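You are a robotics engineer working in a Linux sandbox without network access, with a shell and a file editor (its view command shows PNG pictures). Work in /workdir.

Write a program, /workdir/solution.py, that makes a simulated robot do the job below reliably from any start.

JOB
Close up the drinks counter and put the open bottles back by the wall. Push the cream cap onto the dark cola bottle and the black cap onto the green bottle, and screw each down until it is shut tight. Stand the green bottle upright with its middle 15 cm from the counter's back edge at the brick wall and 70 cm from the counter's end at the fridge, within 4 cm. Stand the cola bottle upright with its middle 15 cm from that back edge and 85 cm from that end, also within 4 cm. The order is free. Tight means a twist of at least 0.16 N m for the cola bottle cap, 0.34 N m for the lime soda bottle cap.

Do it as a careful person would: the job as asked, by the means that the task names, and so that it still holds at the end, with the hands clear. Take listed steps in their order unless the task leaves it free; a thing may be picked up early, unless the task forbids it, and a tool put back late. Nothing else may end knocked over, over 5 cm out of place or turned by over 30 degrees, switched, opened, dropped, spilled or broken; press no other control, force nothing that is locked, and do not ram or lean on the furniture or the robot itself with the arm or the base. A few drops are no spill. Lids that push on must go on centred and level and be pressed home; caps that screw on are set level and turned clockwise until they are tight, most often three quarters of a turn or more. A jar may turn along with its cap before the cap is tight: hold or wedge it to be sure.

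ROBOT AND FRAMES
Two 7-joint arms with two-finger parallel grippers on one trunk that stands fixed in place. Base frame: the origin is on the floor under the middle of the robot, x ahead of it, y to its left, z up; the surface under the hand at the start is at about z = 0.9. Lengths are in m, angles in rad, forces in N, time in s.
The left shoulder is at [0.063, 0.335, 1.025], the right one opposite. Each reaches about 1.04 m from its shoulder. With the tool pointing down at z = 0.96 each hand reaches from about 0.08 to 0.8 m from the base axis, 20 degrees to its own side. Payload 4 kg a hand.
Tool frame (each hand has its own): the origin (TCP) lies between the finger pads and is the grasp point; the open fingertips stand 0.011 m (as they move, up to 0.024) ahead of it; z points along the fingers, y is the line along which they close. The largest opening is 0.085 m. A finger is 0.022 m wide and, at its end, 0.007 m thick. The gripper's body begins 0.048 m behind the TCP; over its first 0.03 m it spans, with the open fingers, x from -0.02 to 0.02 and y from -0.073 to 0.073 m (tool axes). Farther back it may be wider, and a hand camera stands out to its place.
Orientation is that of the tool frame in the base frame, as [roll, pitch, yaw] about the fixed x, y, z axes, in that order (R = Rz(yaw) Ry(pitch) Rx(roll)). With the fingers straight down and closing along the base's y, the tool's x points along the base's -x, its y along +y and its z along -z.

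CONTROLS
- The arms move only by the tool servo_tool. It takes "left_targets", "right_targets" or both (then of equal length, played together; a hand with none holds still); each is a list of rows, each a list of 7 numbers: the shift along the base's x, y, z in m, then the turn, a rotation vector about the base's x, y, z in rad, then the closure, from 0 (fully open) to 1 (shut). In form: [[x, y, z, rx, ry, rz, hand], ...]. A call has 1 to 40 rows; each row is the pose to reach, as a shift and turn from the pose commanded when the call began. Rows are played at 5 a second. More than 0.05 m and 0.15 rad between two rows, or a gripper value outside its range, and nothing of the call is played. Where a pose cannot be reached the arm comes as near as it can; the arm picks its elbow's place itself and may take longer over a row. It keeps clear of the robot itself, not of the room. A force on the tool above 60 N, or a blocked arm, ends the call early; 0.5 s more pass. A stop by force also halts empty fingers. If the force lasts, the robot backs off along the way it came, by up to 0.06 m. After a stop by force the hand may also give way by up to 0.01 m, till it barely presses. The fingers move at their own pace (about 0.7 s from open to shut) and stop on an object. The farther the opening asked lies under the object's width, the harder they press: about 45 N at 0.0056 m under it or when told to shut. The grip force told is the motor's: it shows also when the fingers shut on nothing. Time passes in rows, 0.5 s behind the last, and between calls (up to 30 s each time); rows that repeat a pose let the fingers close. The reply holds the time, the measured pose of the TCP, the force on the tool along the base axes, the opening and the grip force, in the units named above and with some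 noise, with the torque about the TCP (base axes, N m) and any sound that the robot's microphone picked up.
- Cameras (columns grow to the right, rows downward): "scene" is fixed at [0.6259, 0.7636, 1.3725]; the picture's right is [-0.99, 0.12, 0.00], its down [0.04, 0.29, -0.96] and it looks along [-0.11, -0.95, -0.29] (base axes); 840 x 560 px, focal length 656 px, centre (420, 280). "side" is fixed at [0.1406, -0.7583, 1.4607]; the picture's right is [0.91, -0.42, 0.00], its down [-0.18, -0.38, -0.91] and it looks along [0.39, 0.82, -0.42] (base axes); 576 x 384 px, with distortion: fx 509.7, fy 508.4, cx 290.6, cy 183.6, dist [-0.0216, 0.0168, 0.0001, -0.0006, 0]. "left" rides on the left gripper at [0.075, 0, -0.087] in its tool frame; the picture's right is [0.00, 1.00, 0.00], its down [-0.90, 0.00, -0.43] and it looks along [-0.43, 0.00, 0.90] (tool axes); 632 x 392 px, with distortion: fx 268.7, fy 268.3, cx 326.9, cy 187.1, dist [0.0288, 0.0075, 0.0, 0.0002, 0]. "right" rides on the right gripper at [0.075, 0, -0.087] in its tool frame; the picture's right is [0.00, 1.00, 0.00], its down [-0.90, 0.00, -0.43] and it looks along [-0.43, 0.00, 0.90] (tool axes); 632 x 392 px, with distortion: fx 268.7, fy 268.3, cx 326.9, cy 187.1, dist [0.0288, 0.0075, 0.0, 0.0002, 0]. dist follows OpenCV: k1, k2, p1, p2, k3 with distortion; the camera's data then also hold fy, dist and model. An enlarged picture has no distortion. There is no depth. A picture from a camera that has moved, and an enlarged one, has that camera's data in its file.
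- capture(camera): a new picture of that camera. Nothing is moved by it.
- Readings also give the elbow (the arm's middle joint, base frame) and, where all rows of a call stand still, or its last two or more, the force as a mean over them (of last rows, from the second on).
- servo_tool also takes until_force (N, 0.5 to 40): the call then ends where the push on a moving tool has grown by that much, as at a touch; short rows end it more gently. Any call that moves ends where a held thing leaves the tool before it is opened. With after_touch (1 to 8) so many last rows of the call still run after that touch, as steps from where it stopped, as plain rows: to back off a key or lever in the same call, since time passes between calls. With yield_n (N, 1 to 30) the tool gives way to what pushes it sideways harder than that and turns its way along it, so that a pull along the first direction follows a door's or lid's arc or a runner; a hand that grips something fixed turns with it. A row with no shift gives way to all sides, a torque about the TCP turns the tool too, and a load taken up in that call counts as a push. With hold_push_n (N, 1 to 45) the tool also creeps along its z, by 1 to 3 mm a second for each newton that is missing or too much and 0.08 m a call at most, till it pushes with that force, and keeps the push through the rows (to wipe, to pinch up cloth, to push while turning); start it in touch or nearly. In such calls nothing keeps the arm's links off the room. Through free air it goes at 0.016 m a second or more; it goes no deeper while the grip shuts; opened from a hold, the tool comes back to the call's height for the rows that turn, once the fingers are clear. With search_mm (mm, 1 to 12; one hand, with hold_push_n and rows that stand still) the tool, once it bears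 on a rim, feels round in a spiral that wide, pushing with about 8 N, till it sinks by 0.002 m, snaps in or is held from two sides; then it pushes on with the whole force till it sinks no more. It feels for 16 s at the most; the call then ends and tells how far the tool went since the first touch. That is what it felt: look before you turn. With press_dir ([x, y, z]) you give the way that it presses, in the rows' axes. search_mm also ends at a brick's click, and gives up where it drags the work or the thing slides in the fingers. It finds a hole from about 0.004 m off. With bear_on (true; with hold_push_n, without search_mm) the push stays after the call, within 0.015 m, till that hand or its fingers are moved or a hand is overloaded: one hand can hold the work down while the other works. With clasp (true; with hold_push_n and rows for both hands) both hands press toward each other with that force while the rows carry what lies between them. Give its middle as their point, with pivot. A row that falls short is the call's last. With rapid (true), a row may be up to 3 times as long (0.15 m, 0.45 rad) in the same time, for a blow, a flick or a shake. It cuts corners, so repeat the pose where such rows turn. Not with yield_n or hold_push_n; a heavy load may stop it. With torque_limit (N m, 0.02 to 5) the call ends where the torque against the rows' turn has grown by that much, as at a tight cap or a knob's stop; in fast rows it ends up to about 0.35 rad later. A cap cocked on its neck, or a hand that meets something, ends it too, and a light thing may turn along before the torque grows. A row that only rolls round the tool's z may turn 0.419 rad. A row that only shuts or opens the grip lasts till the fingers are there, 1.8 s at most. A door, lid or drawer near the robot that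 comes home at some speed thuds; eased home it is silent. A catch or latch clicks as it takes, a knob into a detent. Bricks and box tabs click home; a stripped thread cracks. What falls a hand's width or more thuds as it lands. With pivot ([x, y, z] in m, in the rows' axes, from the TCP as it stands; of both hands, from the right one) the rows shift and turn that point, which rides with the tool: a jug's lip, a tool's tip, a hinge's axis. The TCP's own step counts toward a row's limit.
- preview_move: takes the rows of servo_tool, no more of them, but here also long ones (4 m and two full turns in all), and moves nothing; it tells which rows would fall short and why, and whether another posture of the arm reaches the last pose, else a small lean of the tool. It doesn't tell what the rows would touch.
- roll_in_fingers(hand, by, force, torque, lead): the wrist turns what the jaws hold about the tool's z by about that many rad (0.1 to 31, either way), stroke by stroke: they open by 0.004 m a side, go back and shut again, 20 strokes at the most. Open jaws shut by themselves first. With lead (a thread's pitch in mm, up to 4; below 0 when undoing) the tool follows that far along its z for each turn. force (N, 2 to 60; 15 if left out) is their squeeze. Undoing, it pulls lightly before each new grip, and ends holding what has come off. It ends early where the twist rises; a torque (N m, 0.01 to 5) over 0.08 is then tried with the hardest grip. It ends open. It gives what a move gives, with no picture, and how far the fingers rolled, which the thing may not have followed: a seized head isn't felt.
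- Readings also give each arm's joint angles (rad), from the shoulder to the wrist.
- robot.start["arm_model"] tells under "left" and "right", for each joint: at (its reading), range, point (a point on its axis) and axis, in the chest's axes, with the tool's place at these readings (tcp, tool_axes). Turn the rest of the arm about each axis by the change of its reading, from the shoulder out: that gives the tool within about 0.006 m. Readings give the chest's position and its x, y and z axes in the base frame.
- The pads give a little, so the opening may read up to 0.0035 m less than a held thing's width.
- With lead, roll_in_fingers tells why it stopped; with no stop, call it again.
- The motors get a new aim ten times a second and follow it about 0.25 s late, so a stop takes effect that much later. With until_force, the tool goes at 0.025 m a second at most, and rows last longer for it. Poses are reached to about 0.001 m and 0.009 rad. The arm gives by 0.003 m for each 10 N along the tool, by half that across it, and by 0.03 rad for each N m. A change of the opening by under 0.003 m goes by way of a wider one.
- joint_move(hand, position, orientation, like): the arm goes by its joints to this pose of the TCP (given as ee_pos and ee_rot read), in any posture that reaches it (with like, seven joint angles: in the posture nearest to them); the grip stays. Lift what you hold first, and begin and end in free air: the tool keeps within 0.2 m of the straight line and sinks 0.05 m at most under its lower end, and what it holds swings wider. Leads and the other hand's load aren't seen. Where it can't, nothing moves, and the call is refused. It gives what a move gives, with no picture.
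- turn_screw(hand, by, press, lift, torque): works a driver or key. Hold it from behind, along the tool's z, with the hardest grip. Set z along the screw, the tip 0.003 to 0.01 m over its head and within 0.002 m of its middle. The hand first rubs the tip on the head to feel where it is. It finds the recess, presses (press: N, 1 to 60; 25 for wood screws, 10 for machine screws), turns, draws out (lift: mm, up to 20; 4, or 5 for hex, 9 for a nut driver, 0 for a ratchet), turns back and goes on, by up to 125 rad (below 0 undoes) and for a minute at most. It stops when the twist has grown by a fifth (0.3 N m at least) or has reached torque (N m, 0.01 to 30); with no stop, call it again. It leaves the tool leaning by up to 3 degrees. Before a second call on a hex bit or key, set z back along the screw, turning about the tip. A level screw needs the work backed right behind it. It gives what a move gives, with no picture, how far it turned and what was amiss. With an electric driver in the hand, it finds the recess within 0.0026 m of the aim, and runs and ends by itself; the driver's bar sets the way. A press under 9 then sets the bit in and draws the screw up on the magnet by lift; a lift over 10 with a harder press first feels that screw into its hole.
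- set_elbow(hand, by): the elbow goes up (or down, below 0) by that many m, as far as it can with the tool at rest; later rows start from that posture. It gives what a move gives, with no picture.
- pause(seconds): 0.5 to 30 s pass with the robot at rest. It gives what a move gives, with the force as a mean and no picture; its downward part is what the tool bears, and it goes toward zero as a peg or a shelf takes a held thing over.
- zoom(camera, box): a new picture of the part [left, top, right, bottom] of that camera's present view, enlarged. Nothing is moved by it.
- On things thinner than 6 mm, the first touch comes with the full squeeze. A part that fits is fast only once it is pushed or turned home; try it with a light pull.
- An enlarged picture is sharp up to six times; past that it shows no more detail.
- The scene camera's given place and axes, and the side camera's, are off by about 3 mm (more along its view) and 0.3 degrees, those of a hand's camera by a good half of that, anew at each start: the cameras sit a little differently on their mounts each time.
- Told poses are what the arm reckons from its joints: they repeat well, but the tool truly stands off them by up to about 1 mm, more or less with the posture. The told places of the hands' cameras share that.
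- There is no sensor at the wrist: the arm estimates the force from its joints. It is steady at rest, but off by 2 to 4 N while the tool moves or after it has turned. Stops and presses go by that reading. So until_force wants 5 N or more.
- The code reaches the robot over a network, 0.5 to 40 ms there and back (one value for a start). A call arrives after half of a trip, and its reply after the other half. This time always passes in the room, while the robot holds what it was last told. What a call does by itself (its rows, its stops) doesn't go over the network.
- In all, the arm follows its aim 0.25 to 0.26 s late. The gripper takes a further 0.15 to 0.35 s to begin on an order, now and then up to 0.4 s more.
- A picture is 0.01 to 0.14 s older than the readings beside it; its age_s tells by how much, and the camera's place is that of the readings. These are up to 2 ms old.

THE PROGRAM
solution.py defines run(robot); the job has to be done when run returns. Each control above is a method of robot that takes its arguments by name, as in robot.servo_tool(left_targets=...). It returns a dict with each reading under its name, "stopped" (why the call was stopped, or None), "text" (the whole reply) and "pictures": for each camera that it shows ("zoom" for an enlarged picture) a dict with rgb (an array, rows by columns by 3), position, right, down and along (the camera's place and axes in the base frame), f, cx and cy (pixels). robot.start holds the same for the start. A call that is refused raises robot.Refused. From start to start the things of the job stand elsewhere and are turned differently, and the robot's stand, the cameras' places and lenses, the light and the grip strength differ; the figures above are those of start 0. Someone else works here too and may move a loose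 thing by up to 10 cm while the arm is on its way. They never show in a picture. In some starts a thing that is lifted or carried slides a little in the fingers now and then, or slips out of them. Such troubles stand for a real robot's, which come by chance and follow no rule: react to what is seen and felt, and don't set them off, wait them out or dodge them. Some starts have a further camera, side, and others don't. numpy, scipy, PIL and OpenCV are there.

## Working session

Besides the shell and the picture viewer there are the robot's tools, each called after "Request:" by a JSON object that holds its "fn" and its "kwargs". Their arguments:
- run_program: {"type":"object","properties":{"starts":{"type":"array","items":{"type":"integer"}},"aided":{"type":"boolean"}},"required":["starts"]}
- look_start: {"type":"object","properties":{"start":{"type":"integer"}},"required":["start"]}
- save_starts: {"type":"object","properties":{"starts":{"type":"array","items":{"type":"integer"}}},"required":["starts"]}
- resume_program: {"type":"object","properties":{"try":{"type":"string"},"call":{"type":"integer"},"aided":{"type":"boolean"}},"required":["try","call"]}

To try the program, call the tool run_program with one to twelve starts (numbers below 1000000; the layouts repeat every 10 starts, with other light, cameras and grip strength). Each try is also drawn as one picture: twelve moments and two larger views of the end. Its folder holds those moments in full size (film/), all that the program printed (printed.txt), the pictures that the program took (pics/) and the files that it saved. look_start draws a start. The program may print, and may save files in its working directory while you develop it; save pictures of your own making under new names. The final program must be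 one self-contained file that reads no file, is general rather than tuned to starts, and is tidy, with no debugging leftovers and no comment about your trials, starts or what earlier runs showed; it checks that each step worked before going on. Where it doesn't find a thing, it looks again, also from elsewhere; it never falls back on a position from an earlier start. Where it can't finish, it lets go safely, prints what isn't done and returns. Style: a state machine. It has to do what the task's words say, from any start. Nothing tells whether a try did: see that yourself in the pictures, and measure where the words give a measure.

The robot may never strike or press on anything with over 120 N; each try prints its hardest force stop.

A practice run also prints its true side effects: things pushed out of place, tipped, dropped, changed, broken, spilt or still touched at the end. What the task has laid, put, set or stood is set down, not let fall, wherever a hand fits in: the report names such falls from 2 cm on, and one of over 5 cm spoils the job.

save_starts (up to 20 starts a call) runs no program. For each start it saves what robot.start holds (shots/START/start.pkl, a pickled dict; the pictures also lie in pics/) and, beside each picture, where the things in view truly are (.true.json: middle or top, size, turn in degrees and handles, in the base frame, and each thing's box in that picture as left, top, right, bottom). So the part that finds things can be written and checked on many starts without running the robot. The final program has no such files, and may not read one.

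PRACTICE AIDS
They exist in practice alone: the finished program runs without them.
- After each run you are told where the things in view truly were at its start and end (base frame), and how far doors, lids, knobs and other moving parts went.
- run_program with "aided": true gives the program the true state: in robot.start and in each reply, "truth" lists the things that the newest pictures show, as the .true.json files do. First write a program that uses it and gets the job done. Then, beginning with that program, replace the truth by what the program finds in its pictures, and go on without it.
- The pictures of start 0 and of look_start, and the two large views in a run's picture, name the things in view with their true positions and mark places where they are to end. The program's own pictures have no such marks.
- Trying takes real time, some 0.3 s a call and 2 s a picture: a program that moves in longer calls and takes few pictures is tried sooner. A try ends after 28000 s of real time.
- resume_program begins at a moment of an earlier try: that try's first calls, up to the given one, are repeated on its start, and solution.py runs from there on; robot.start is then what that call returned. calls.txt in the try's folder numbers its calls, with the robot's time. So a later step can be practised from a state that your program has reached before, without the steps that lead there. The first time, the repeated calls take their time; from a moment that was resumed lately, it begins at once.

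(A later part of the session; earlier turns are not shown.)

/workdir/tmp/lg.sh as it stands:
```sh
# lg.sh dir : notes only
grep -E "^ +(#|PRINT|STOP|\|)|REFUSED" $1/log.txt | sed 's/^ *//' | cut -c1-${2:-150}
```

Request:
{"fn": "run_program", "kwargs": {"starts": [20,21,22,23,24,25,26,27,28,29], "aided": true}}

```text
start 20: the program ran to its end; ended at 740 s after 315 calls; force stops 0; side effects: none; picture: runs/031_start20/film.png
truly, at the start (base frame, m): cola bottle middle [0.54, 0.111, 0.987], turned 59.0 degrees; lime soda bottle middle [0.599, -0.095, 0.998], turned 37.0 degrees; counter top [0.61, 0.138, 0.9], turned -90.0 degrees; cola bottle cap middle [0.41, 0.09, 0.907], turned -90.0 degrees; lime soda bottle cap middle [0.41, -0.27, 0.907], turned -90.0 degrees; stirrer tub lid middle [0.579, -0.31, 0.904], turned -90.0 degrees
truly, at the end (base frame, m): cola bottle middle [0.258, 0.014, 0.987], turned -167.0 degrees; lime soda bottle middle [0.892, -0.124, 0.998], turned 44.0 degrees; counter top [0.61, 0.138, 0.9], turned -90.0 degrees; coffee jar lid middle [0.8, 0.335, 1.053], turned -90.0 degrees; coffee jar middle [0.8, 0.335, 0.981], turned -90.0 degrees; mug middle [0.65, 0.35, 0.947], turned -110.0 degrees; paper cup middle [0.55, 0.48, 0.956], turned -90.0 degrees; kettle lid middle [0.821, 0.595, 1.115], turned to -0.0 degrees (shut 0.0, open 82.0); kettle switch middle [0.723, 0.543, 0.938], turned to 0.0 degrees (shut 0.0, open 14.0); kettle middle [0.82, 0.567, 1.014], turned -90.0 degrees; kettle base plug middle [1.038, 0.45, 1.1], turned -90.0 degrees; straw dispenser lid middle [0.503, -0.538, 0.914], turned -117.0 degrees
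truly, parts that move: kettle lid turns from 0 (shut) to 82 (open) degrees: -0 at the start, -0 to -0 on the way, -0 at the end; kettle switch turns from 0 (shut) to 14 (open) degrees: 0 at the start, 0 to 0 on the way, 0 at the end; outlet test button slides from 0 (shut) to 2 (open) mm: 0 at the start, 0 to 0 on the way, 0 at the end
carry: a pose is out of reach
take_bottle: the cola bottle is no longer where it was
take_bottle: the cola bottle is no longer where it was
take_bottle: the cola bottle is no longer where it was
carry: a pose is out of reach
take_bottle: the cola bottle is no longer where it was
Not done: the cream cap is not tight on the cola bottle.
Not done: the cola bottle was not seen standing at its place by the wall.

start 21: the program ran to its end; ended at 544 s after 252 calls; force stops 0; side effects: none; picture: runs/031_start21/film.png
truly, at the start (base frame, m): cola bottle middle [0.525, 0.186, 0.987], turned -92.0 degrees; lime soda bottle middle [0.496, 0.085, 0.998], turned 103.0 degrees; counter top [0.61, 0.137, 0.9], turned -90.0 degrees; cola bottle cap middle [0.41, 0.261, 0.907], turned -90.0 degrees; lime soda bottle cap middle [0.41, -0.099, 0.907], turned -90.0 degrees; paper cup middle [0.55, 0.48, 0.956], turned -90.0 degrees; mug middle [0.65, 0.35, 0.947], turned -110.0 degrees; tall glass middle [0.52, 0.61, 0.975], turned -90.0 degrees; stirrer tub lid middle [0.579, -0.311, 0.904], turned -90.0 degrees
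truly, at the end (base frame, m): cola bottle middle [0.903, 0.026, 0.987], turned -83.0 degrees; lime soda bottle middle [0.905, -0.126, 0.998], turned 130.0 degrees; counter top [0.61, 0.137, 0.9], turned -90.0 degrees; stirrer tub lid middle [0.579, -0.311, 0.904], turned -90.0 degrees; lime soda bottle cap middle [0.905, -0.126, 1.092], turned 96.0 degrees; coffee stirrer middle [0.741, -0.362, 0.959], turned 52.0 degrees; coffee stirrer middle [0.728, -0.372, 0.958], turned 84.0 degrees; coffee stirrer middle [0.74, -0.365, 0.959], turned 58.0 degrees; coffee stirrer middle [0.718, -0.383, 0.958], turned 105.0 degrees; mug middle [0.65, 0.35, 0.947], turned -110.0 degrees; coffee stirrer middle [0.736, -0.373, 0.956], turned 93.0 degrees; coffee stirrer middle [0.725, -0.382, 0.956], turned 110.0 degrees; coffee stirrer middle [0.746, -0.367, 0.957], turned 58.0 degrees; coffee stirrer middle [0.742, -0.37, 0.956], turned 45.0 degrees; coffee stirrer middle [0.715, -0.392, 0.958], turned 126.0 degrees; coffee stirrer middle [0.731, -0.382, 0.955], turned 113.0 degrees
truly, parts that move: kettle switch turns from 0 (shut) to 14 (open) degrees: 0 at the start, 0 to 0 on the way, 0 at the end; outlet test button slides from 0 (shut) to 2 (open) mm: 0 at the start, 0 to 0 on the way, 0 at the end

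start 22: the program ran to its end; ended at 463 s after 209 calls; force stops 0; side effects: none; picture: runs/031_start22/film.png
truly, at the start (base frame, m): cola bottle middle [0.285, -0.159, 0.987], turned 67.0 degrees; lime soda bottle middle [0.402, -0.277, 0.998], turned 120.0 degrees; counter top [0.61, 0.087, 0.9], turned -90.0 degrees; lime soda bottle cap middle [0.328, -0.26, 0.907], turned -90.0 degrees; cola bottle cap middle [0.328, 0.1, 0.907], turned -90.0 degrees; stirrer tub lid middle [0.579, -0.361, 0.904], turned -90.0 degrees; straw dispenser lid middle [0.503, -0.588, 0.914], turned -117.0 degrees
truly, at the end (base frame, m): cola bottle middle [0.897, -0.015, 0.987], turned 140.0 degrees; lime soda bottle middle [0.902, -0.168, 0.998], turned -154.0 degrees; counter top [0.61, 0.087, 0.9], turned -90.0 degrees; lime soda bottle cap middle [0.902, -0.168, 1.092], turned -107.0 degrees; paper cup middle [0.55, 0.43, 0.956], turned -90.0 degrees; mug middle [0.65, 0.3, 0.947], turned -110.0 degrees; stirrer tub lid middle [0.579, -0.361, 0.904], turned -90.0 degrees; water bottle cap middle [0.857, -0.374, 1.104], turned -85.0 degrees; cola bottle cap middle [0.897, -0.015, 1.071], turned 27.0 degrees; coffee jar lid middle [0.8, 0.285, 1.053], turned -90.0 degrees; coffee stirrer middle [0.741, -0.412, 0.959], turned 52.0 degrees; coffee stirrer middle [0.74, -0.415, 0.959], turned 58.0 degrees; coffee stirrer middle [0.728, -0.422, 0.958], turned 84.0 degrees; coffee stirrer middle [0.718, -0.433, 0.958], turned 105.0 degrees; coffee stirrer middle [0.736, -0.423, 0.956], turned 93.0 degrees; coffee stirrer middle [0.742, -0.42, 0.956], turned 45.0 degrees
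truly, parts that move: kettle lid turns from 0 (shut) to 82 (open) degrees: -0 at the start, -0 to -0 on the way, -0 at the end; kettle switch turns from 0 (shut) to 14 (open) degrees: 0 at the start, 0 to 0 on the way, 0 at the end; outlet test button slides from 0 (shut) to 2 (open) mm: 0 at the start, 0 to 0 on the way, 0 at the end; outlet reset button slides from 0 (shut) to 2 (open) mm: 0 at the start, 0 to 0 on the way, 0 at the end

start 23: the program ran to its end; ended at 540 s after 256 calls; force stops 0; side effects: none; picture: runs/031_start23/film.png
truly, at the start (base frame, m): cola bottle middle [0.491, 0.109, 0.987], turned 138.0 degrees; lime soda bottle middle [0.673, 0.061, 0.998], turned 42.0 degrees; counter top [0.66, 0.137, 0.9], turned -90.0 degrees; lime soda bottle cap middle [0.46, -0.094, 0.907], turned -90.0 degrees; cola bottle cap middle [0.46, 0.266, 0.907], turned -90.0 degrees
truly, at the end (base frame, m): cola bottle middle [0.949, 0.035, 0.987], turned 109.0 degrees; lime soda bottle middle [0.943, -0.118, 0.998], turned 62.0 degrees; counter top [0.66, 0.137, 0.9], turned -90.0 degrees; stirrer tub lid middle [0.629, -0.311, 0.904], turned -90.0 degrees; lime soda bottle cap middle [0.943, -0.118, 1.092], turned 99.0 degrees; coffee stirrer middle [0.778, -0.372, 0.958], turned 84.0 degrees; coffee stirrer middle [0.768, -0.383, 0.958], turned 105.0 degrees; coffee stirrer middle [0.791, -0.362, 0.959], turned 52.0 degrees; coffee stirrer middle [0.79, -0.365, 0.959], turned 58.0 degrees; coffee stirrer middle [0.765, -0.392, 0.958], turned 126.0 degrees; coffee stirrer middle [0.775, -0.383, 0.956], turned 110.0 degrees; coffee stirrer middle [0.786, -0.373, 0.956], turned 93.0 degrees; coffee stirrer middle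 [0.772, -0.389, 0.957], turned 133.0 degrees; paper cup middle [0.6, 0.48, 0.956], turned -90.0 degrees; coffee stirrer middle [0.792, -0.37, 0.956], turned 45.0 degrees; coffee stirrer middle [0.76, -0.405, 0.96], turned 160.0 degrees
truly, parts that move: second wide unit drawer slides from 0 (shut) to 685 (open) mm: 0 at the start, 0 to 0 on the way, 0 at the end; kettle switch turns from 0 (shut) to 14 (open) degrees: 0 at the start, 0 to 0 on the way, 0 at the end; kettle lid turns from 0 (shut) to 82 (open) degrees: -0 at the start, -0 to -0 on the way, -0 at the end; outlet test button slides from 0 (shut) to 2 (open) mm: 0 at the start, 0 to 0 on the way, 0 at the end

start 24: the program ran to its end; ended at 472 s after 215 calls; force stops 0; side effects: none; picture: runs/031_start24/film.png
truly, at the start (base frame, m): cola bottle middle [0.366, 0.096, 0.987], turned -27.0 degrees; lime soda bottle middle [0.667, 0.078, 0.998], turned -17.0 degrees; counter top [0.61, 0.087, 0.9], turned -90.0 degrees; lime soda bottle cap middle [0.41, -0.16, 0.907], turned -90.0 degrees; cola bottle cap middle [0.41, 0.2, 0.907], turned -90.0 degrees; paper cup middle [0.55, 0.43, 0.956], turned -90.0 degrees; mug middle [0.65, 0.3, 0.947], turned -110.0 degrees; stirrer tub lid middle [0.579, -0.361, 0.904], turned -90.0 degrees
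truly, at the end (base frame, m): cola bottle middle [0.9, -0.018, 0.987], turned -94.0 degrees; lime soda bottle middle [0.895, -0.17, 0.998], turned -41.0 degrees; counter top [0.61, 0.087, 0.9], turned -90.0 degrees; lime soda bottle cap middle [0.895, -0.17, 1.092], turned 80.0 degrees; paper cup middle [0.55, 0.43, 0.956], turned -90.0 degrees; mug middle [0.65, 0.3, 0.947], turned -110.0 degrees; stirrer tub lid middle [0.579, -0.361, 0.904], turned -90.0 degrees; coffee jar lid middle [0.8, 0.285, 1.053], turned -90.0 degrees; cola bottle cap middle [0.9, -0.018, 1.071], turned -73.0 degrees; coffee stirrer middle [0.741, -0.412, 0.959], turned 52.0 degrees; coffee stirrer middle [0.74, -0.415, 0.959], turned 58.0 degrees; coffee stirrer middle [0.728, -0.422, 0.958], turned 84.0 degrees; water bottle cap middle [0.939, -0.274, 1.104], turned -85.0 degrees; coffee stirrer middle [0.718, -0.433, 0.958], turned 105.0 degrees; coffee stirrer middle [0.746, -0.417, 0.957], turned 58.0 degrees; coffee stirrer middle [0.736, -0.423, 0.956], turned 93.0 degrees
truly, parts that move: kettle switch turns from 0 (shut) to 14 (open) degrees: 0 at the start, 0 to 0 on the way, 0 at the end; outlet test button slides from 0 (shut) to 2 (open) mm: 0 at the start, 0 to 0 on the way, 0 at the end; outlet reset button slides from 0 (shut) to 2 (open) mm: 0 at the start, 0 to 0 on the way, 0 at the end; kettle lid turns from 0 (shut) to 82 (open) degrees: -0 at the start, -0 to -0 on the way, -0 at the end

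start 25: the program ran to its end; ended at 456 s after 214 calls; force stops 0; side effects: none; picture: runs/031_start25/film.png
truly, at the start (base frame, m): cola bottle middle [0.545, -0.027, 0.987], turned -152.0 degrees; lime soda bottle middle [0.397, -0.304, 0.998], turned 64.0 degrees; counter top [0.61, 0.137, 0.9], turned -90.0 degrees; cola bottle cap middle [0.329, 0.15, 0.907], turned -90.0 degrees; lime soda bottle cap middle [0.329, -0.21, 0.907], turned -90.0 degrees
truly, at the end (base frame, m): cola bottle middle [0.89, 0.025, 0.987], turned -143.0 degrees; lime soda bottle middle [0.89, -0.123, 0.998], turned 151.0 degrees; counter top [0.61, 0.137, 0.9], turned -90.0 degrees; stirrer tub lid middle [0.579, -0.311, 0.904], turned -90.0 degrees; lime soda bottle cap middle [0.89, -0.123, 1.092], turned 88.0 degrees; water bottle cap middle [0.858, -0.324, 1.104], turned -85.0 degrees; coffee stirrer middle [0.741, -0.362, 0.959], turned 52.0 degrees; coffee stirrer middle [0.728, -0.372, 0.958], turned 84.0 degrees; coffee stirrer middle [0.74, -0.365, 0.959], turned 58.0 degrees; coffee stirrer middle [0.718, -0.383, 0.958], turned 105.0 degrees; coffee stirrer middle [0.736, -0.373, 0.956], turned 93.0 degrees; coffee stirrer middle [0.725, -0.382, 0.956], turned 110.0 degrees; coffee stirrer middle [0.746, -0.367, 0.957], turned 58.0 degrees; coffee stirrer middle [0.742, -0.37, 0.956], turned 45.0 degrees; coffee stirrer middle [0.715, -0.392, 0.958], turned 126.0 degrees; mug middle [0.65, 0.35, 0.947], turned -110.0 degrees
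truly, parts that move: kettle lid turns from 0 (shut) to 82 (open) degrees: -0 at the start, -0 to -0 on the way, -0 at the end; kettle switch turns from 0 (shut) to 14 (open) degrees: 0 at the start, 0 to 0 on the way, 0 at the end; outlet test button slides from 0 (shut) to 2 (open) mm: 0 at the start, 0 to 0 on the way, 0 at the end

start 26: the program ran to its end; ended at 700 s after 335 calls; force stops 0; side effects: lime soda bottle tipped; picture: runs/031_start26/film.png
truly, at the start (base frame, m): cola bottle middle [0.641, 0.153, 0.987], turned -71.0 degrees; lime soda bottle middle [0.408, -0.005, 0.998], turned -56.0 degrees; counter top [0.61, 0.237, 0.9], turned -90.0 degrees; lime soda bottle cap middle [0.41, -0.164, 0.907], turned -90.0 degrees; cola bottle cap middle [0.41, 0.196, 0.907], turned -90.0 degrees; stirrer tub lid middle [0.579, -0.211, 0.904], turned -90.0 degrees; straw dispenser lid middle [0.503, -0.438, 0.914], turned -117.0 degrees
truly, at the end (base frame, m): cola bottle middle [0.578, -0.001, 0.987], turned -90.0 degrees; lime soda bottle middle [0.855, 0.086, 0.926], turned 130.0 degrees; counter top [0.61, 0.237, 0.9], turned -90.0 degrees; cola bottle cap middle [0.578, -0.001, 1.071], turned 10.0 degrees; straw dispenser lid middle [0.503, -0.438, 0.914], turned -117.0 degrees; stirrer tub lid middle [0.579, -0.211, 0.904], turned -90.0 degrees; coffee stirrer middle [0.71, -0.305, 0.96], turned 160.0 degrees; coffee stirrer middle [0.714, -0.303, 0.959], turned 136.0 degrees; coffee stirrer middle [0.715, -0.292, 0.958], turned 126.0 degrees; coffee stirrer middle [0.717, -0.303, 0.959], turned 142.0 degrees; coffee stirrer middle [0.718, -0.283, 0.958], turned 105.0 degrees; coffee stirrer middle [0.72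, -0.299, 0.957], turned 144.0 degrees; coffee stirrer middle [0.722, -0.289, 0.957], turned 133.0 degrees; coffee stirrer middle [0.725, -0.282, 0.956], turned 110.0 degrees; coffee stirrer middle [0.731, -0.324, 0.958], turned -172.0 degrees; coffee stirrer middle [0.728, -0.272, 0.958], turned 84.0 degrees
truly, parts that move: front dispenser knob turns from 0 (shut) to 165 (open) degrees: 0 at the start, 0 to 0 on the way, 0 at the end; top wide unit drawer slides from 0 (shut) to 685 (open) mm: 0 at the start, 0 to 0 on the way, 0 at the end; second wide unit drawer slides from 0 (shut) to 685 (open) mm: 0 at the start, 0 to 0 on the way, 0 at the end; outlet test button slides from 0 (shut) to 2 (open) mm: 0 at the start, 0 to 0 on the way, 0 at the end; outlet reset button slides from 0 (shut) to 2 (open) mm: 0 at the start, 0 to 0 on the way, 0 at the end
survey: not found: green bottle
survey: not found: green bottle
survey: not found: green bottle
survey: not found: green bottle
survey: not found: green bottle
survey: not found: green bottle
survey: not found: green bottle
survey: not found: green bottle
survey: not found: green bottle
plan: no safe way to a bottle was found
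Not done: the green bottle was not seen standing at its place by the wall.
Not done: the cola bottle was not seen standing at its place by the wall.

start 27: the program ran to its end; ended at 544 s after 255 calls; force stops 0; side effects: none; picture: runs/031_start27/film.png
truly, at the start (base frame, m): cola bottle middle [0.394, -0.026, 0.987], turned -146.0 degrees; lime soda bottle middle [0.425, -0.207, 0.998], turned -78.0 degrees; counter top [0.61, 0.137, 0.9], turned -90.0 degrees; lime soda bottle cap middle [0.362, -0.21, 0.907], turned -90.0 degrees; cola bottle cap middle [0.362, 0.15, 0.907], turned -90.0 degrees; stirrer tub lid middle [0.579, -0.311, 0.904], turned -90.0 degrees
truly, at the end (base frame, m): cola bottle middle [0.905, 0.021, 0.987], turned -127.0 degrees; lime soda bottle middle [0.91, -0.13, 0.998], turned 2.0 degrees; counter top [0.61, 0.137, 0.9], turned -90.0 degrees; coffee jar lid middle [0.8, 0.335, 1.053], turned -90.0 degrees; mug middle [0.65, 0.35, 0.947], turned -110.0 degrees; stirrer tub lid middle [0.579, -0.311, 0.904], turned -90.0 degrees; coffee jar middle [0.8, 0.335, 0.981], turned -90.0 degrees; cola bottle cap middle [0.905, 0.021, 1.071], turned -69.0 degrees; coffee stirrer middle [0.718, -0.383, 0.958], turned 105.0 degrees; coffee stirrer middle [0.715, -0.392, 0.958], turned 126.0 degrees; paper cup middle [0.55, 0.48, 0.956], turned -90.0 degrees; coffee stirrer middle [0.71, -0.405, 0.96], turned 160.0 degrees; coffee stirrer middle [0.728, -0.372, 0.958], turned 84.0 degrees; coffee stirrer middle [0.714, -0.403, 0.959], turned 136.0 degrees; coffee stirrer middle [0.725, -0.382, 0.956], turned 110.0 degrees; coffee stirrer middle [0.722, -0.389, 0.957], turned 133.0 degrees
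truly, parts that move: kettle lid turns from 0 (shut) to 82 (open) degrees: -0 at the start, -0 to -0 on the way, -0 at the end; kettle switch turns from 0 (shut) to 14 (open) degrees: 0 at the start, 0 to 0 on the way, 0 at the end; top wide unit drawer slides from 0 (shut) to 685 (open) mm: 0 at the start, 0 to 0 on the way, 0 at the end; outlet test button slides from 0 (shut) to 2 (open) mm: 0 at the start, 0 to 0 on the way, 0 at the end; second wide unit drawer slides from 0 (shut) to 685 (open) mm: 0 at the start, 0 to 0 on the way, 0 at the end

start 28: the program ran to its end; ended at 453 s after 205 calls; force stops 0; side effects: none; picture: runs/031_start28/film.png
truly, at the start (base frame, m): cola bottle middle [0.635, 0.024, 0.987], turned 79.0 degrees; lime soda bottle middle [0.516, -0.025, 0.998], turned 92.0 degrees; counter top [0.61, 0.087, 0.9], turned -90.0 degrees; lime soda bottle cap middle [0.348, -0.26, 0.907], turned -90.0 degrees; cola bottle cap middle [0.348, 0.1, 0.907], turned -90.0 degrees; stirrer tub lid middle [0.579, -0.361, 0.904], turned -90.0 degrees
truly, at the end (base frame, m): cola bottle middle [0.903, -0.014, 0.987], turned 147.0 degrees; lime soda bottle middle [0.905, -0.166, 0.998], turned 96.0 degrees; counter top [0.61, 0.087, 0.9], turned -90.0 degrees; coffee jar lid middle [0.8, 0.285, 1.053], turned -90.0 degrees; mug middle [0.65, 0.3, 0.947], turned -110.0 degrees; coffee jar middle [0.8, 0.285, 0.981], turned -90.0 degrees; stirrer tub lid middle [0.579, -0.361, 0.904], turned -90.0 degrees; paper cup middle [0.55, 0.43, 0.956], turned -90.0 degrees; cola bottle cap middle [0.903, -0.014, 1.071], turned -86.0 degrees; coffee stirrer middle [0.718, -0.433, 0.958], turned 105.0 degrees; coffee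 stirrer middle [0.728, -0.422, 0.958], turned 84.0 degrees; coffee stirrer middle [0.715, -0.442, 0.958], turned 126.0 degrees; coffee stirrer middle [0.741, -0.412, 0.959], turned 52.0 degrees; coffee stirrer middle [0.74, -0.415, 0.959], turned 58.0 degrees; coffee stirrer middle [0.71, -0.455, 0.96], turned 160.0 degrees; coffee stirrer middle [0.725, -0.432, 0.956], turned 110.0 degrees
truly, parts that move: kettle lid turns from 0 (shut) to 82 (open) degrees: -0 at the start, -0 to -0 on the way, -0 at the end; kettle switch turns from 0 (shut) to 14 (open) degrees: 0 at the start, 0 to 0 on the way, 0 at the end; top wide unit drawer slides from 0 (shut) to 685 (open) mm: 0 at the start, 0 to 0 on the way, 0 at the end; second wide unit drawer slides from 0 (shut) to 685 (open) mm: 0 at the start, 0 to 0 on the way, 0 at the end

start 29: the program ran to its end; ended at 441 s after 204 calls; force stops 0; side effects: none; picture: runs/031_start29/film.png
truly, at the start (base frame, m): cola bottle middle [0.518, 0.062, 0.987], turned -165.0 degrees; lime soda bottle middle [0.635, 0.037, 0.998], turned 14.0 degrees; counter top [0.61, 0.187, 0.9], turned -90.0 degrees; cola bottle cap middle [0.41, 0.165, 0.907], turned -90.0 degrees; lime soda bottle cap middle [0.41, -0.195, 0.907], turned -90.0 degrees; stirrer tub lid middle [0.579, -0.261, 0.904], turned -90.0 degrees
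truly, at the end (base frame, m): cola bottle middle [0.902, 0.08, 0.987], turned -122.0 degrees; lime soda bottle middle [0.9, -0.073, 0.998], turned 75.0 degrees; counter top [0.61, 0.187, 0.9], turned -90.0 degrees; stirrer tub lid middle [0.579, -0.261, 0.904], turned -90.0 degrees; coffee stirrer middle [0.728, -0.322, 0.958], turned 84.0 degrees; coffee stirrer middle [0.718, -0.333, 0.958], turned 105.0 degrees; coffee stirrer middle [0.741, -0.312, 0.959], turned 52.0 degrees; coffee stirrer middle [0.74, -0.315, 0.959], turned 58.0 degrees; coffee stirrer middle [0.715, -0.342, 0.958], turned 126.0 degrees; coffee stirrer middle [0.725, -0.332, 0.956], turned 110.0 degrees; coffee stirrer middle [0.736, -0.323, 0.956], turned 93.0 degrees; coffee stirrer middle [0.722, -0.339, 0.957], turned 133.0 degrees; coffee stirrer middle [0.71, -0.355, 0.96], turned 160.0 degrees; coffee stirrer middle [0.742, -0.32, 0.956], turned 45.0 degrees; coffee stirrer middle [0.746, -0.317, 0.957], turned 58.0 degrees; coffee stirrer middle [0.714, -0.353, 0.959], turned 136.0 degrees
truly, parts that move: kettle lid turns from 0 (shut) to 82 (open) degrees: -0 at the start, -0 to -0 on the way, -0 at the end; outlet test button slides from 0 (shut) to 2 (open) mm: 0 at the start, 0 to 0 on the way, 0 at the end
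```

```bash
cd /workdir; ls; ls runs | tail -12; bash tmp/lg.sh runs/031_start26 | cut -c1-220 | head -120
```

```text
__pycache__
build.sh
dev
pics
runs
shots
solution.py
src
src_013
start0
tmp
029_start12
030_start19
031_start20
031_start21
031_start22
031_start23
031_start24
031_start25
031_start26
031_start27
031_start28
031_start29
# edges [1.05  0.005] -0.728
# survey green bottle [ 0.4071 -0.0047] 0.8992 ERRmm [-0.9  0.3]
# survey cola bottle [0.6419 0.1525] 0.3066 ERRmm [ 0.9 -0.5]
# survey black cap [ 0.411  -0.1654] 0.7085 ERRmm [ 1.  -1.4]
# survey cream cap [0.4112 0.1948] 0.7668 ERRmm [ 1.2 -1.2]
# option green bottle left 0.6877
# option green bottle right inf
# option cola bottle left 3.2671
# option cola bottle right 2.6764
# approach ring green bottle [ 0.4081 -0.0039] 0.5178 2.0698 ERRmm [0.1 1.1]
# approach ring green bottle [ 0.4079 -0.0025] 0.6633 1.9357 ERRmm [-0.1  2.5]
# approach green bottle [ 0.4081 -0.0079] 0.8141 ERRmm [ 0.1 -2.9]
# approach green bottle [ 0.4081 -0.0065] 0.6633 ERRmm [ 0.1 -1.5]
# follow cola bottle [0.6139 0.0554] 0.0456 ERRmm [-27.1 -97.6]
# follow black cap [ 0.4122 -0.1666] 0.5698 ERRmm [ 2.2 -2.6]
# follow cream cap [0.4442 0.2808] 0.0788 ERRmm [34.2 84.8]
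# way [ 0.4078 -0.0025 -1.5   ] [ 0.4078 -0.0025 -1.5   ] 1
# ring green bottle [ 0.4087 -0.0051] 2.6142 ERRmm [ 0.7 -0.1]
# ring green bottle [ 0.4062 -0.0063] 1.8535 ERRmm [-1.8 -1.3]
# neck green bottle [ 0.4074 -0.0057] [ 0.0014 -0.0002] ERRmm [-0.6 -0.7]
# cap grasp 1.5708 3.0522 0.0596
# cap fit black cap [ 0.4097 -0.1646] 0.8139 ERRmm [-0.3 -0.6]
# cap fit black cap [ 0.4094 -0.1649] 0.8139 ERRmm [-0.6 -0.9]
# cap fit black cap [ 0.4095 -0.1647] 0.8139 ERRmm [-0.5 -0.7]
# slide [-0.0001  0.0001 -0.001 ]
STOP stopped in row 20 (right hand): the force on the tool changed by as much as was asked; the commanded pose now lies on the row's line, as far alon
# sunk 0.009 True
# twist 0.86 -0.6811
# follow cola bottle [0.6139 0.056 ] 0.0338 ERRmm [-27.1 -97. ]
# follow cream cap [0.4458 0.2813] 0.0681 ERRmm [35.8 85.3]
# way [ 0.4074 -0.0057 -1.5   ] [ 0.9001 -0.0235  0.15  ] 26
STOP stopped in row 8 (left hand): the force on the tool changed by as much as was asked; the commanded pose now lies on the row's line, as far along 
# leans [0.2  0.18 0.15 0.15 0.19 0.23 0.3  0.31 0.33 0.3  0.27]
# leans [0.22 0.19 0.17 0.16 0.22 0.27 0.32 0.35 0.37 0.35 0.33]
| heard: thud
# survey green bottle [0.8004 0.0386] 0.0955 ERRmm [-54.6 -47.4]
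# survey cola bottle [0.6418 0.1524] 0.3113 ERRmm [ 0.8 -0.6]
# survey cream cap [0.4117 0.1952] 0.7718 ERRmm [ 1.7 -0.8]
PRINT survey: not found: green bottle
# survey green bottle [0.8006 0.0415] 0.0551 ERRmm [-54.4 -44.5]
# survey cola bottle [0.6411 0.1529] 0.4183 ERRmm [ 0.1 -0.1]
# survey cream cap [0.4105 0.1946] 0.7405 ERRmm [ 0.5 -1.4]
PRINT survey: not found: green bottle
# survey green bottle [0.7987 0.0377] 0.0803 ERRmm [-56.3 -48.3]
# survey cola bottle [0.6412 0.1527] 0.4409 ERRmm [ 0.2 -0.3]
# survey cream cap [0.411  0.1953] 0.7724 ERRmm [ 1.  -0.7]
PRINT survey: not found: green bottle
# option cola bottle left 3.2847
# option cola bottle right 3.4088
# approach ring cola bottle [0.6408 0.1528] 0.206 2.4337 ERRmm [-0.2 -0.2]
# approach ring cola bottle [0.6407 0.1534] 0.3648 1.5528 ERRmm [-0.3  0.4]
# approach cola bottle [0.6404 0.1534] 0.494 ERRmm [-0.6  0.4]
# approach cola bottle [0.6424 0.152 ] 0.5135 ERRmm [ 1.4 -1. ]
# follow cream cap [0.4103 0.1921] 0.7235 ERRmm [ 0.3 -3.9]
# way [ 0.6408  0.1535 -0.75  ] [ 0.5808 -0.0065 -0.75  ] 9
STOP stopped in row 5 (left hand): the force on the tool changed by as much as was asked; the commanded pose now lies on the row's line, as far along 
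# leans [0.12 0.14 0.14 0.14 0.14 0.17 0.22 0.24 0.3  0.28 0.22]
# leans [0.16 0.17 0.18 0.21 0.24 0.36 0.44 0.4  0.33 0.2  0.16]
# survey green bottle [0.8003 0.0384] 0.0959 ERRmm [-54.7 -47.6]
# survey cola bottle [0.554  0.0198] 0.5562 ERRmm [-1.   0.8]
# survey cream cap [0.4114 0.1955] 0.7718 ERRmm [ 1.4 -0.5]
PRINT survey: not found: green bottle
# survey green bottle [0.8006 0.0417] 0.0555 ERRmm [-54.4 -44.3]
# survey cola bottle [0.5547 0.0193] 0.4495 ERRmm [-0.3  0.3]
# survey cream cap [0.4103 0.195 ] 0.7415 ERRmm [ 0.3 -1. ]
PRINT survey: not found: green bottle
# survey green bottle [0.7984 0.0378] 0.0796 ERRmm [-56.6 -48.2]
# survey cola bottle [0.5533 0.021 ] 0.7002 ERRmm [-1.7  2. ]
# survey cream cap [0.4109 0.1952] 0.7643 ERRmm [ 0.9 -0.8]
PRINT survey: not found: green bottle
# option cola bottle left 9.599
# option cola bottle right 4.5548
# approach ring cola bottle [0.5541 0.0186] 0.1807 2.3536 ERRmm [-0.9 -0.4]
# approach ring cola bottle [0.5538 0.0194] 0.23 2.0775 ERRmm [-1.2  0.4]
# approach cola bottle [0.5597 0.0196] 0.4681 ERRmm [4.7 0.6]
# approach cola bottle [0.5661 0.0212] 0.4942 ERRmm [11.1  2.2]
# follow cream cap [0.4105 0.1965] 0.6355 ERRmm [0.5 0.5]
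# way [0.5542 0.0194 0.15  ] [0.4742 0.0194 0.15  ] 5
STOP stopped in row 19 (right hand): the force on the tool changed by as much as was asked; the commanded pose now lies on the row's line, as far alon
# leans [0.08 0.1  0.21 0.29 0.39 0.44 0.33 0.26 0.19 0.14 0.1 ]
# ring cola bottle [0.4745 0.0205] 2.1815 ERRmm [-1.5  1.5]
# ring cola bottle [0.4768 0.0188] 2.1119 ERRmm [ 0.8 -0.2]
# neck cola bottle [0.4756 0.0196] [-0.0013  0.0006] ERRmm [-0.4  0.6]
# cap grasp 1.5708 1.8191 0.0568
# cap fit cream cap [0.4097 0.1957] 0.6674 ERRmm [-0.3 -0.3]
# cap fit cream cap [0.4099 0.1964] 0.7035 ERRmm [-0.1  0.4]
# cap fit cream cap [0.4099 0.1967] 0.7232 ERRmm [-0.1  0.7]
# slide [ 0.0001 -0.0001  0.    ]
STOP stopped in row 19 (left hand): the force on the tool changed by as much as was asked; the commanded pose now lies on the row's line, as far along
# sunk 0.0078 True
STOP stopped in row 4 (left hand): the torque grew by the amount asked; the commanded pose is now the measured one
# twist 0.485 0.6704
# way [0.4756 0.0197 0.15  ] [ 0.5756 -0.0003  0.15  ] 6
STOP stopped in row 21 (right hand): the force on the tool changed by as much as was asked; the commanded pose now lies on the row's line, as far alon
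# leans [0.08 0.1  0.15 0.23 0.33 0.45 0.34 0.2  0.1  0.05 0.04]
# survey green bottle [0.8001 0.0386] 0.0963 ERRmm [-54.9 -47.4]
# survey cola bottle [0.5779 0.    ] 0.4902 ERRmm [-0.1  1. ]
PRINT survey: not found: green bottle
# survey green bottle [0.8027 0.0414] 0.057 ERRmm [-52.3 -44.6]
# survey cola bottle [ 0.578  -0.0006] 0.4043 ERRmm [-0.   0.4]
PRINT survey: not found: green bottle
# survey green bottle [0.7983 0.0374] 0.0816 ERRmm [-56.7 -48.6]
# survey cola bottle [0.5763 0.0003] 0.6357 ERRmm [-1.7  1.3]
PRINT survey: not found: green bottle
# option cola bottle left inf
# option cola bottle right inf
PRINT plan: no safe way to a bottle was found
PRINT Not done: the green bottle was not seen standing at its place by the wall.
PRINT Not done: the cola bottle was not seen standing at its place by the wall.
```

```bash
cd /workdir; wc -l src/*; cat src/a_head.py src/d_arms.py
```

```text
  138 src/a_head.py
  280 src/b_view.py
  166 src/c_counter.py
  194 src/d_arms.py
  174 src/e_plan.py
  495 src/f_job.py
 1447 total
"""Cap the two open bottles and stand them by the brick wall.

For each bottle one hand holds the body from the side while the other fetches the cap, sets it
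on the neck and screws it down; the holding hand then carries the bottle to its place. Things,
clutter and the counter's edges are found in the hand cameras' pictures. `Job` is the state
machine: each state checks its own result and names the next state.

A hand's pose is written (x, y, z, heading, pitch): the fingers close along a level line, point
along `heading` and dip by `pitch` (DOWN is straight down), with the camera on the upper side.
"""
import copy
from dataclasses import dataclass, field, replace

import cv2
import numpy as np
from scipy import ndimage, sparse
from scipy.sparse.csgraph import dijkstra
from scipy.spatial.transform import Rotation

HANDS = ("left", "right")
OTHER = {"left": "right", "right": "left"}
SIDE = {"left": 1.0, "right": -1.0}
DOWN = np.pi / 2
UP = np.array([0.0, 0.0, 1.0])

COUNTER_Z = 0.9
FROM_WALL = 0.15
CAP_RADIUS, CAP_HEIGHT = 0.016, 0.015
CAP_SEAT = 0.009                          # how far a loose cap sinks over the neck
RING_RADIUS, RING_DEPTH = 0.014, 0.014    # the band that the cap has left on the neck, under the rim


@dataclass(eq=False)
class Bottle:
    name: str
    cap_name: str
    cap_cue: str            # the colour cue of its cap and of the ring on its neck
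    radius: float
    height: float
    from_end: float
    tight_twist: float
    least_score: float      # of its pattern, for it to count as seen
    xy: np.ndarray = None
    cap_xy: np.ndarray = None
    goal: np.ndarray = None
    cap_top: np.ndarray = field(default_factory=UP.copy)    # the way that the loose cap's top faces
    cap_handled: bool = False
    cap_on: bool = False
    tight: bool = False
    setbacks: dict = field(default_factory=lambda: dict.fromkeys(HANDS, 0.0))

    @property
    def in_place(self):
        return self.xy is not None and self.goal is not None and norm(self.xy - self.goal) < 0.022

    @property
    def cap_upset(self):
        return self.cap_top[2] < 0.5

    @property
    def top(self):
        """Its height with the cap set on."""
        return self.height - CAP_SEAT + CAP_HEIGHT


def job_bottles():
    return [Bottle("green bottle", "black cap", "black", 0.0265, 0.196, 0.70, 0.34, 0.22),
            Bottle("cola bottle", "cream cap", "cream", 0.029, 0.175, 0.85, 0.16, 0.17)]


# ---------------------------------------------------------------- geometry

def norm(v):
    return np.linalg.norm(v, axis=-1)


def wrap(angle):
    return (angle + np.pi) % (2 * np.pi) - np.pi


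def ramp(value, zero, one):
    return np.clip((value - zero) / (one - zero), 0.0, 1.0)


def along(heading):
    return np.stack([np.cos(heading), np.sin(heading)], axis=-1)


def bearing(v):
    return np.arctan2(v[..., 1], v[..., 0])


def above(xy, height):
    """Points at a height over the counter."""
    xy = np.asarray(xy, float)
    return np.concatenate([xy, np.full(xy.shape[:-1] + (1,), COUNTER_Z + height)], axis=-1)


def mesh(*axes):
    return np.stack(np.meshgrid(*axes, indexing="ij"), axis=-1)


def square(centre, half, step):
    offsets = np.arange(-half, half + step / 2, step)
    return mesh(centre[0] + offsets, centre[1] + offsets).reshape(-1, 2)


def pose_at(xy, height, heading, pitch):
    """Hand poses with the TCP at a height over the counter."""
    x, y = np.moveaxis(np.asarray(xy, float), -1, 0)
    return np.stack(np.broadcast_arrays(x, y, COUNTER_Z + height, heading, pitch), axis=-1)


def tool_axes(pose):
    """The tool's x, y and z as the columns of a matrix."""
    level = along(pose[..., 3]) @ np.eye(2, 3)
    cos, sin = np.cos(pose[..., 4:]), np.sin(pose[..., 4:])
    x, z = level * sin + UP * cos, level * cos - UP * sin
    return np.stack([x, np.cross(z, x), z], axis=-1)


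def beads(a, b, radius, count):
    """A rod as a row of balls (x, y, z, radius)."""
    centres = np.linspace(a, b, count, axis=-2)
    return np.concatenate([centres, np.full(centres.shape[:-1] + (1,), radius)], axis=-1)


def gap_between(balls, others):
    """How far each set of balls stays from one other set."""
    apart = norm(balls[..., None, :3] - others[:, :3]) - balls[..., None, 3] - others[:, 3]
    return apart.min(axis=(-1, -2))


def bottle_balls(bottle, margin=0.0):
    return np.vstack([beads(above(bottle.xy, 0.015), above(bottle.xy, 0.12), bottle.radius + margin, 7),
                      beads(above(bottle.xy, 0.12), above(bottle.xy, bottle.height - 0.008), 0.019 + margin, 6)])



# ---------------------------------------------------------------- the arms

WIDEST = 0.085
ROWS_PER_SECOND = 5


class Hitch(Exception):
    """A step did not come out as it should."""


class Arm:
    """One arm's geometry, with the elbow kept up."""

    def __init__(self, hand, start):
        model = start["arm_model"][hand]
        chest, chest_axes = np.array(start["chest position"]), np.array(start["chest axes"])
        self.zero = np.array(model["at"])
        self.limits = np.array(model["range"]).T
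        self.points = chest + np.array(model["point"]) @ chest_axes
        self.axes = np.array(model["axis"]) @ chest_axes
        self.tcp = chest + np.array(model["tcp"]) @ chest_axes
        self.tool = (np.array(model["tool_axes"]) @ chest_axes).T
        self.shoulder = self.points[1]
        self.upper_arm, self.forearm, self.hand = norm(np.diff([*self.points[1::2], self.tcp], axis=0))

    def wrist(self, pose):
        return pose[..., :3] - self.hand * tool_axes(pose)[..., 2]

    def elbow(self, pose):
        reach = self.wrist(pose) - self.shoulder
        length = norm(reach)[..., None]
        out = reach / length
        up = UP - out * out[..., 2:]
        part = (self.upper_arm ** 2 - self.forearm ** 2 + length ** 2) / (2 * length)
        rise = np.sqrt(np.maximum(self.upper_arm ** 2 - part ** 2, 0.0))
        return self.shoulder + part * out + rise * up / (norm(up)[..., None] + 1e-9)

    def twist(self, pose):
        """How far the hand's heading is turned from the line of the arm."""
        return wrap(pose[..., 3] - bearing(self.wrist(pose) - self.shoulder))

    def unwound(self, pose):
        """The same pose, with the heading counted as the wrist has to turn to it."""
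        return np.array([*pose[:3], bearing(self.wrist(pose) - self.shoulder) + self.twist(pose), pose[4]])

    def ease(self, pose):
        """1 for poses well inside the joints' range and away from a straight wrist, 0 at the limit."""
        wrist = self.wrist(pose)
        reach = norm(wrist - self.shoulder)
        straight = np.sum((wrist - self.elbow(pose)) * tool_axes(pose)[..., 2], axis=-1) / self.forearm
        bend = np.arccos(np.clip(straight, -1, 1))
        spare_twist = np.where(pose[..., 4] > 1.0, 2.9, 2.4) - np.abs(self.twist(pose))
        off_other_shoulder = norm(wrist[..., :2] - self.shoulder[:2] * (1, -1))
        return np.min([ramp(reach, 0.26, 0.31), ramp(reach, 0.7, 0.65), ramp(bend, 0.25, 0.45),
                       ramp(bend, 1.99, 1.85), ramp(spare_twist, 0.0, 0.3), ramp(wrist[..., 0], 0.1, 0.16),
                       ramp(off_other_shoulder, 0.2, 0.3)], axis=0)

    def balls(self, pose, gap=WIDEST, elbow=None):
        """Balls that enclose the fingers, the hand with its camera, and the arm."""
        finger = [(0, gap / 2 + 0.004, 0.005, 0.012), (0, gap / 2 + 0.008, -0.018, 0.016),
                  (0, gap / 4 + 0.03, -0.045, 0.022), (0, 0.046, -0.075, 0.028)]
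        body = [(0.077, 0, -0.1, 0.033), (0.05, 0, -0.16, 0.048)]
        local = np.vstack([finger, np.multiply(finger, (1, -1, 1, 1)), body,
                           beads((0, 0, -0.1), (0, 0, -self.hand), 0.05, 6)])
        centres = pose[..., None, :3] + local[:, :3] @ np.swapaxes(tool_axes(pose), -1, -2)
        radii = np.broadcast_to(local[:, 3:], centres.shape[:-1] + (1,))
        elbow = self.elbow(pose) if elbow is None else np.asarray(elbow)
        return np.concatenate([np.concatenate([centres, radii], axis=-1), beads(self.wrist(pose), elbow, 0.06, 6),
                               beads(elbow, self.shoulder, 0.065, 7)], axis=-2)

    def _forward(self, angles):
        turn, shift, points, axes = np.eye(3), np.zeros(3), [], []
        turns = Rotation.from_rotvec(self.axes * (angles - self.zero)[:, None]).as_matrix()
        for point, axis, joint in zip(self.points, self.axes, turns):
            points.append(turn @ point + shift)
            axes.append(turn @ axis)
            shift, turn = shift + turn @ (point - joint @ point), turn @ joint
        return turn @ self.tcp + shift, turn @ self.tool, np.array(points), np.array(axes)

    def posture(self, pose):
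        """Joint angles for the pose: the upper arm untwisted, the wrist of a level hand bent upward."""
        swivel, found = bearing(self.wrist(pose) - self.shoulder) * self.axes[0, 2], []
        for wrist in ((0, 1.5, 0), (0, 1.5, 2), (0, 1.5, -2), (0, -1, 0), (1.5, -1.3, 0), (-1.5, -1.3, 0)):
            angles = np.array([swivel, 0.5, 0.0, 1.6, *wrist])
            for _ in range(40):
                tcp, tool, points, axes = self._forward(angles)
                error = np.append(pose[:3] - tcp, Rotation.from_matrix(tool_axes(pose) @ tool.T).as_rotvec())
                if norm(error) < 1e-3:
                    found.append(angles)
                    break
                jacobian = np.vstack([np.cross(axes, tcp - points).T, axes.T]) * (np.arange(7) != 2)
                step = jacobian.T @ np.linalg.solve(jacobian @ jacobian.T + 1e-3 * np.eye(6), error)
                angles = np.clip(angles + step / max(1.0, 2 * np.abs(step).max()), *self.limits)
        if not found:
            raise Hitch("a pose is out of reach")
        level = pose[4] < 0.2
        return min(found, key=lambda angles: angles[5] if level else abs(angles[4]))


class Hands:
    """The robot's controls, in terms of hand poses; every free move is checked to have arrived."""

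    def __init__(self, robot):
        self.robot = robot
        self.reading = robot.start
        self.arm = {hand: Arm(hand, robot.start) for hand in HANDS}
        self.closure = dict.fromkeys(HANDS, 0.0)

    def call(self, control, **arguments):
        try:
            self.reading = getattr(self.robot, control)(**arguments)
        except self.robot.Refused as refusal:
            raise Hitch(f"{control} was refused: {refusal}") from None
        return self.reading

    def read(self, hand, name):
        return np.array(self.reading[f"{hand}_{name}"], float)

    def gap(self, hand):
        return float(self.read(hand, "finger_gap"))

    def tool(self, hand):
        return Rotation.from_euler("xyz", self.read(hand, "ee_rot")).as_matrix()

    def pose(self, hand):
        x, y, z = self.tool(hand).T
        return self.arm[hand].unwound(np.array([*self.read(hand, "ee_pos"), bearing(y) + DOWN, np.arctan2(-z[2], x[2])]))

    def balls(self, hand):
        return self.arm[hand].balls(self.pose(hand), self.gap(hand), self.read(hand, "elbow"))

    def look(self, hand):
        picture = self.robot.capture(camera=hand)["pictures"][hand]
        return View(picture, self.balls(OTHER[hand]) + (0, 0, 0, 0.004), self.gap(hand))

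    def play(self, hand, moves, **guards):
        """Rows of (shift, turn) from the present pose. Returns why they were stopped, or None."""
        rows = [[*map(float, move), self.closure[hand]] for move in moves]
        return self.call("servo_tool", **{f"{hand}_targets": rows}, **guards)["stopped"]

    def grip(self, hand, gap):
        self.closure[hand] = float(1 - gap / WIDEST)
        self.play(hand, np.zeros((2, 6)))

    def glide(self, hand, *poses, speed=0.2, spin=0.65):
        """Along straight lines through the poses, starting and stopping gently."""
        self._follow(hand, poses, speed, spin)
        if norm(self.read(hand, "ee_pos") - poses[-1][:3]) > 0.004:
            self._follow(hand, poses[-1:], 0.05, spin)
        self._check_arrival(hand, poses[-1])

    def swing(self, hand, pose):
        """By the joints, high over the counter, into the arm's usual posture."""
        arm, now = self.arm[hand], self.pose(hand)
        if abs(pose[4] - now[4]) > 1.1:
            self.swing(hand, (now + arm.unwound(pose)) / 2)
        orientation = Rotation.from_matrix(tool_axes(pose)).as_euler("xyz")
        self.call("joint_move", hand=hand, position=pose[:3].tolist(), orientation=orientation.tolist(),
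                  like=arm.posture(pose).tolist())
        self._check_arrival(hand, pose)

    def raise_elbow(self, hand):
        sunk = self.arm[hand].elbow(self.pose(hand))[2] - self.read(hand, "elbow")[2]
        if sunk > 0.004:
            self.call("set_elbow", hand=hand, by=float(sunk))

    def feel_down(self, hand, depth, force=6.0):
        """Slowly down by `depth` at most. Tells whether the hand or its load came to bear on something."""
        steps = np.linspace(0, -depth, min(int(depth / 0.001), 38) + 2)[1:]
        return self.play(hand, np.outer(steps, (0, 0, 1, 0, 0, 0)), until_force=force) is not None

    def _follow(self, hand, poses, speed, spin):
        way = np.array([self.pose(hand)] + [self.arm[hand].unwound(pose) for pose in poses])
        steps = np.diff(way, axis=0)
        times = np.append(0.0, np.cumsum(np.maximum(norm(steps[:, :3]) / speed, norm(steps[:, 3:]) / spin) + 1e-6))
        count = int(np.ceil(times[-1] * ROWS_PER_SECOND)) + 2
        paces = np.minimum(np.minimum(np.arange(count), np.arange(count)[::-1]) + 1, 3)
        ticks = np.cumsum(paces) / paces.sum() * times[-1]
        rows = np.column_stack([np.interp(ticks, times, column) for column in way.T])
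        position, tool = way[0, :3], self.tool(hand)
        while len(rows):
            turns = Rotation.from_matrix(tool_axes(rows[:40]) @ tool.T).as_rotvec()
            count = int(np.cumprod(norm(turns) < 2.9).sum())
            stopped = self.play(hand, np.hstack([rows[:count, :3] - position, turns[:count]]))
            if stopped:
                raise Hitch(f"the {hand} hand was stopped: {stopped}")
            position, tool, rows = rows[count - 1, :3], tool_axes(rows[count - 1]), rows[count:]

    def _check_arrival(self, hand, pose):
        turn = Rotation.from_matrix(tool_axes(pose) @ self.tool(hand).T).magnitude()
        if norm(self.read(hand, "ee_pos") - pose[:3]) > 0.008 or turn > 0.06:
            raise Hitch(f"the {hand} hand fell short of its pose")
```

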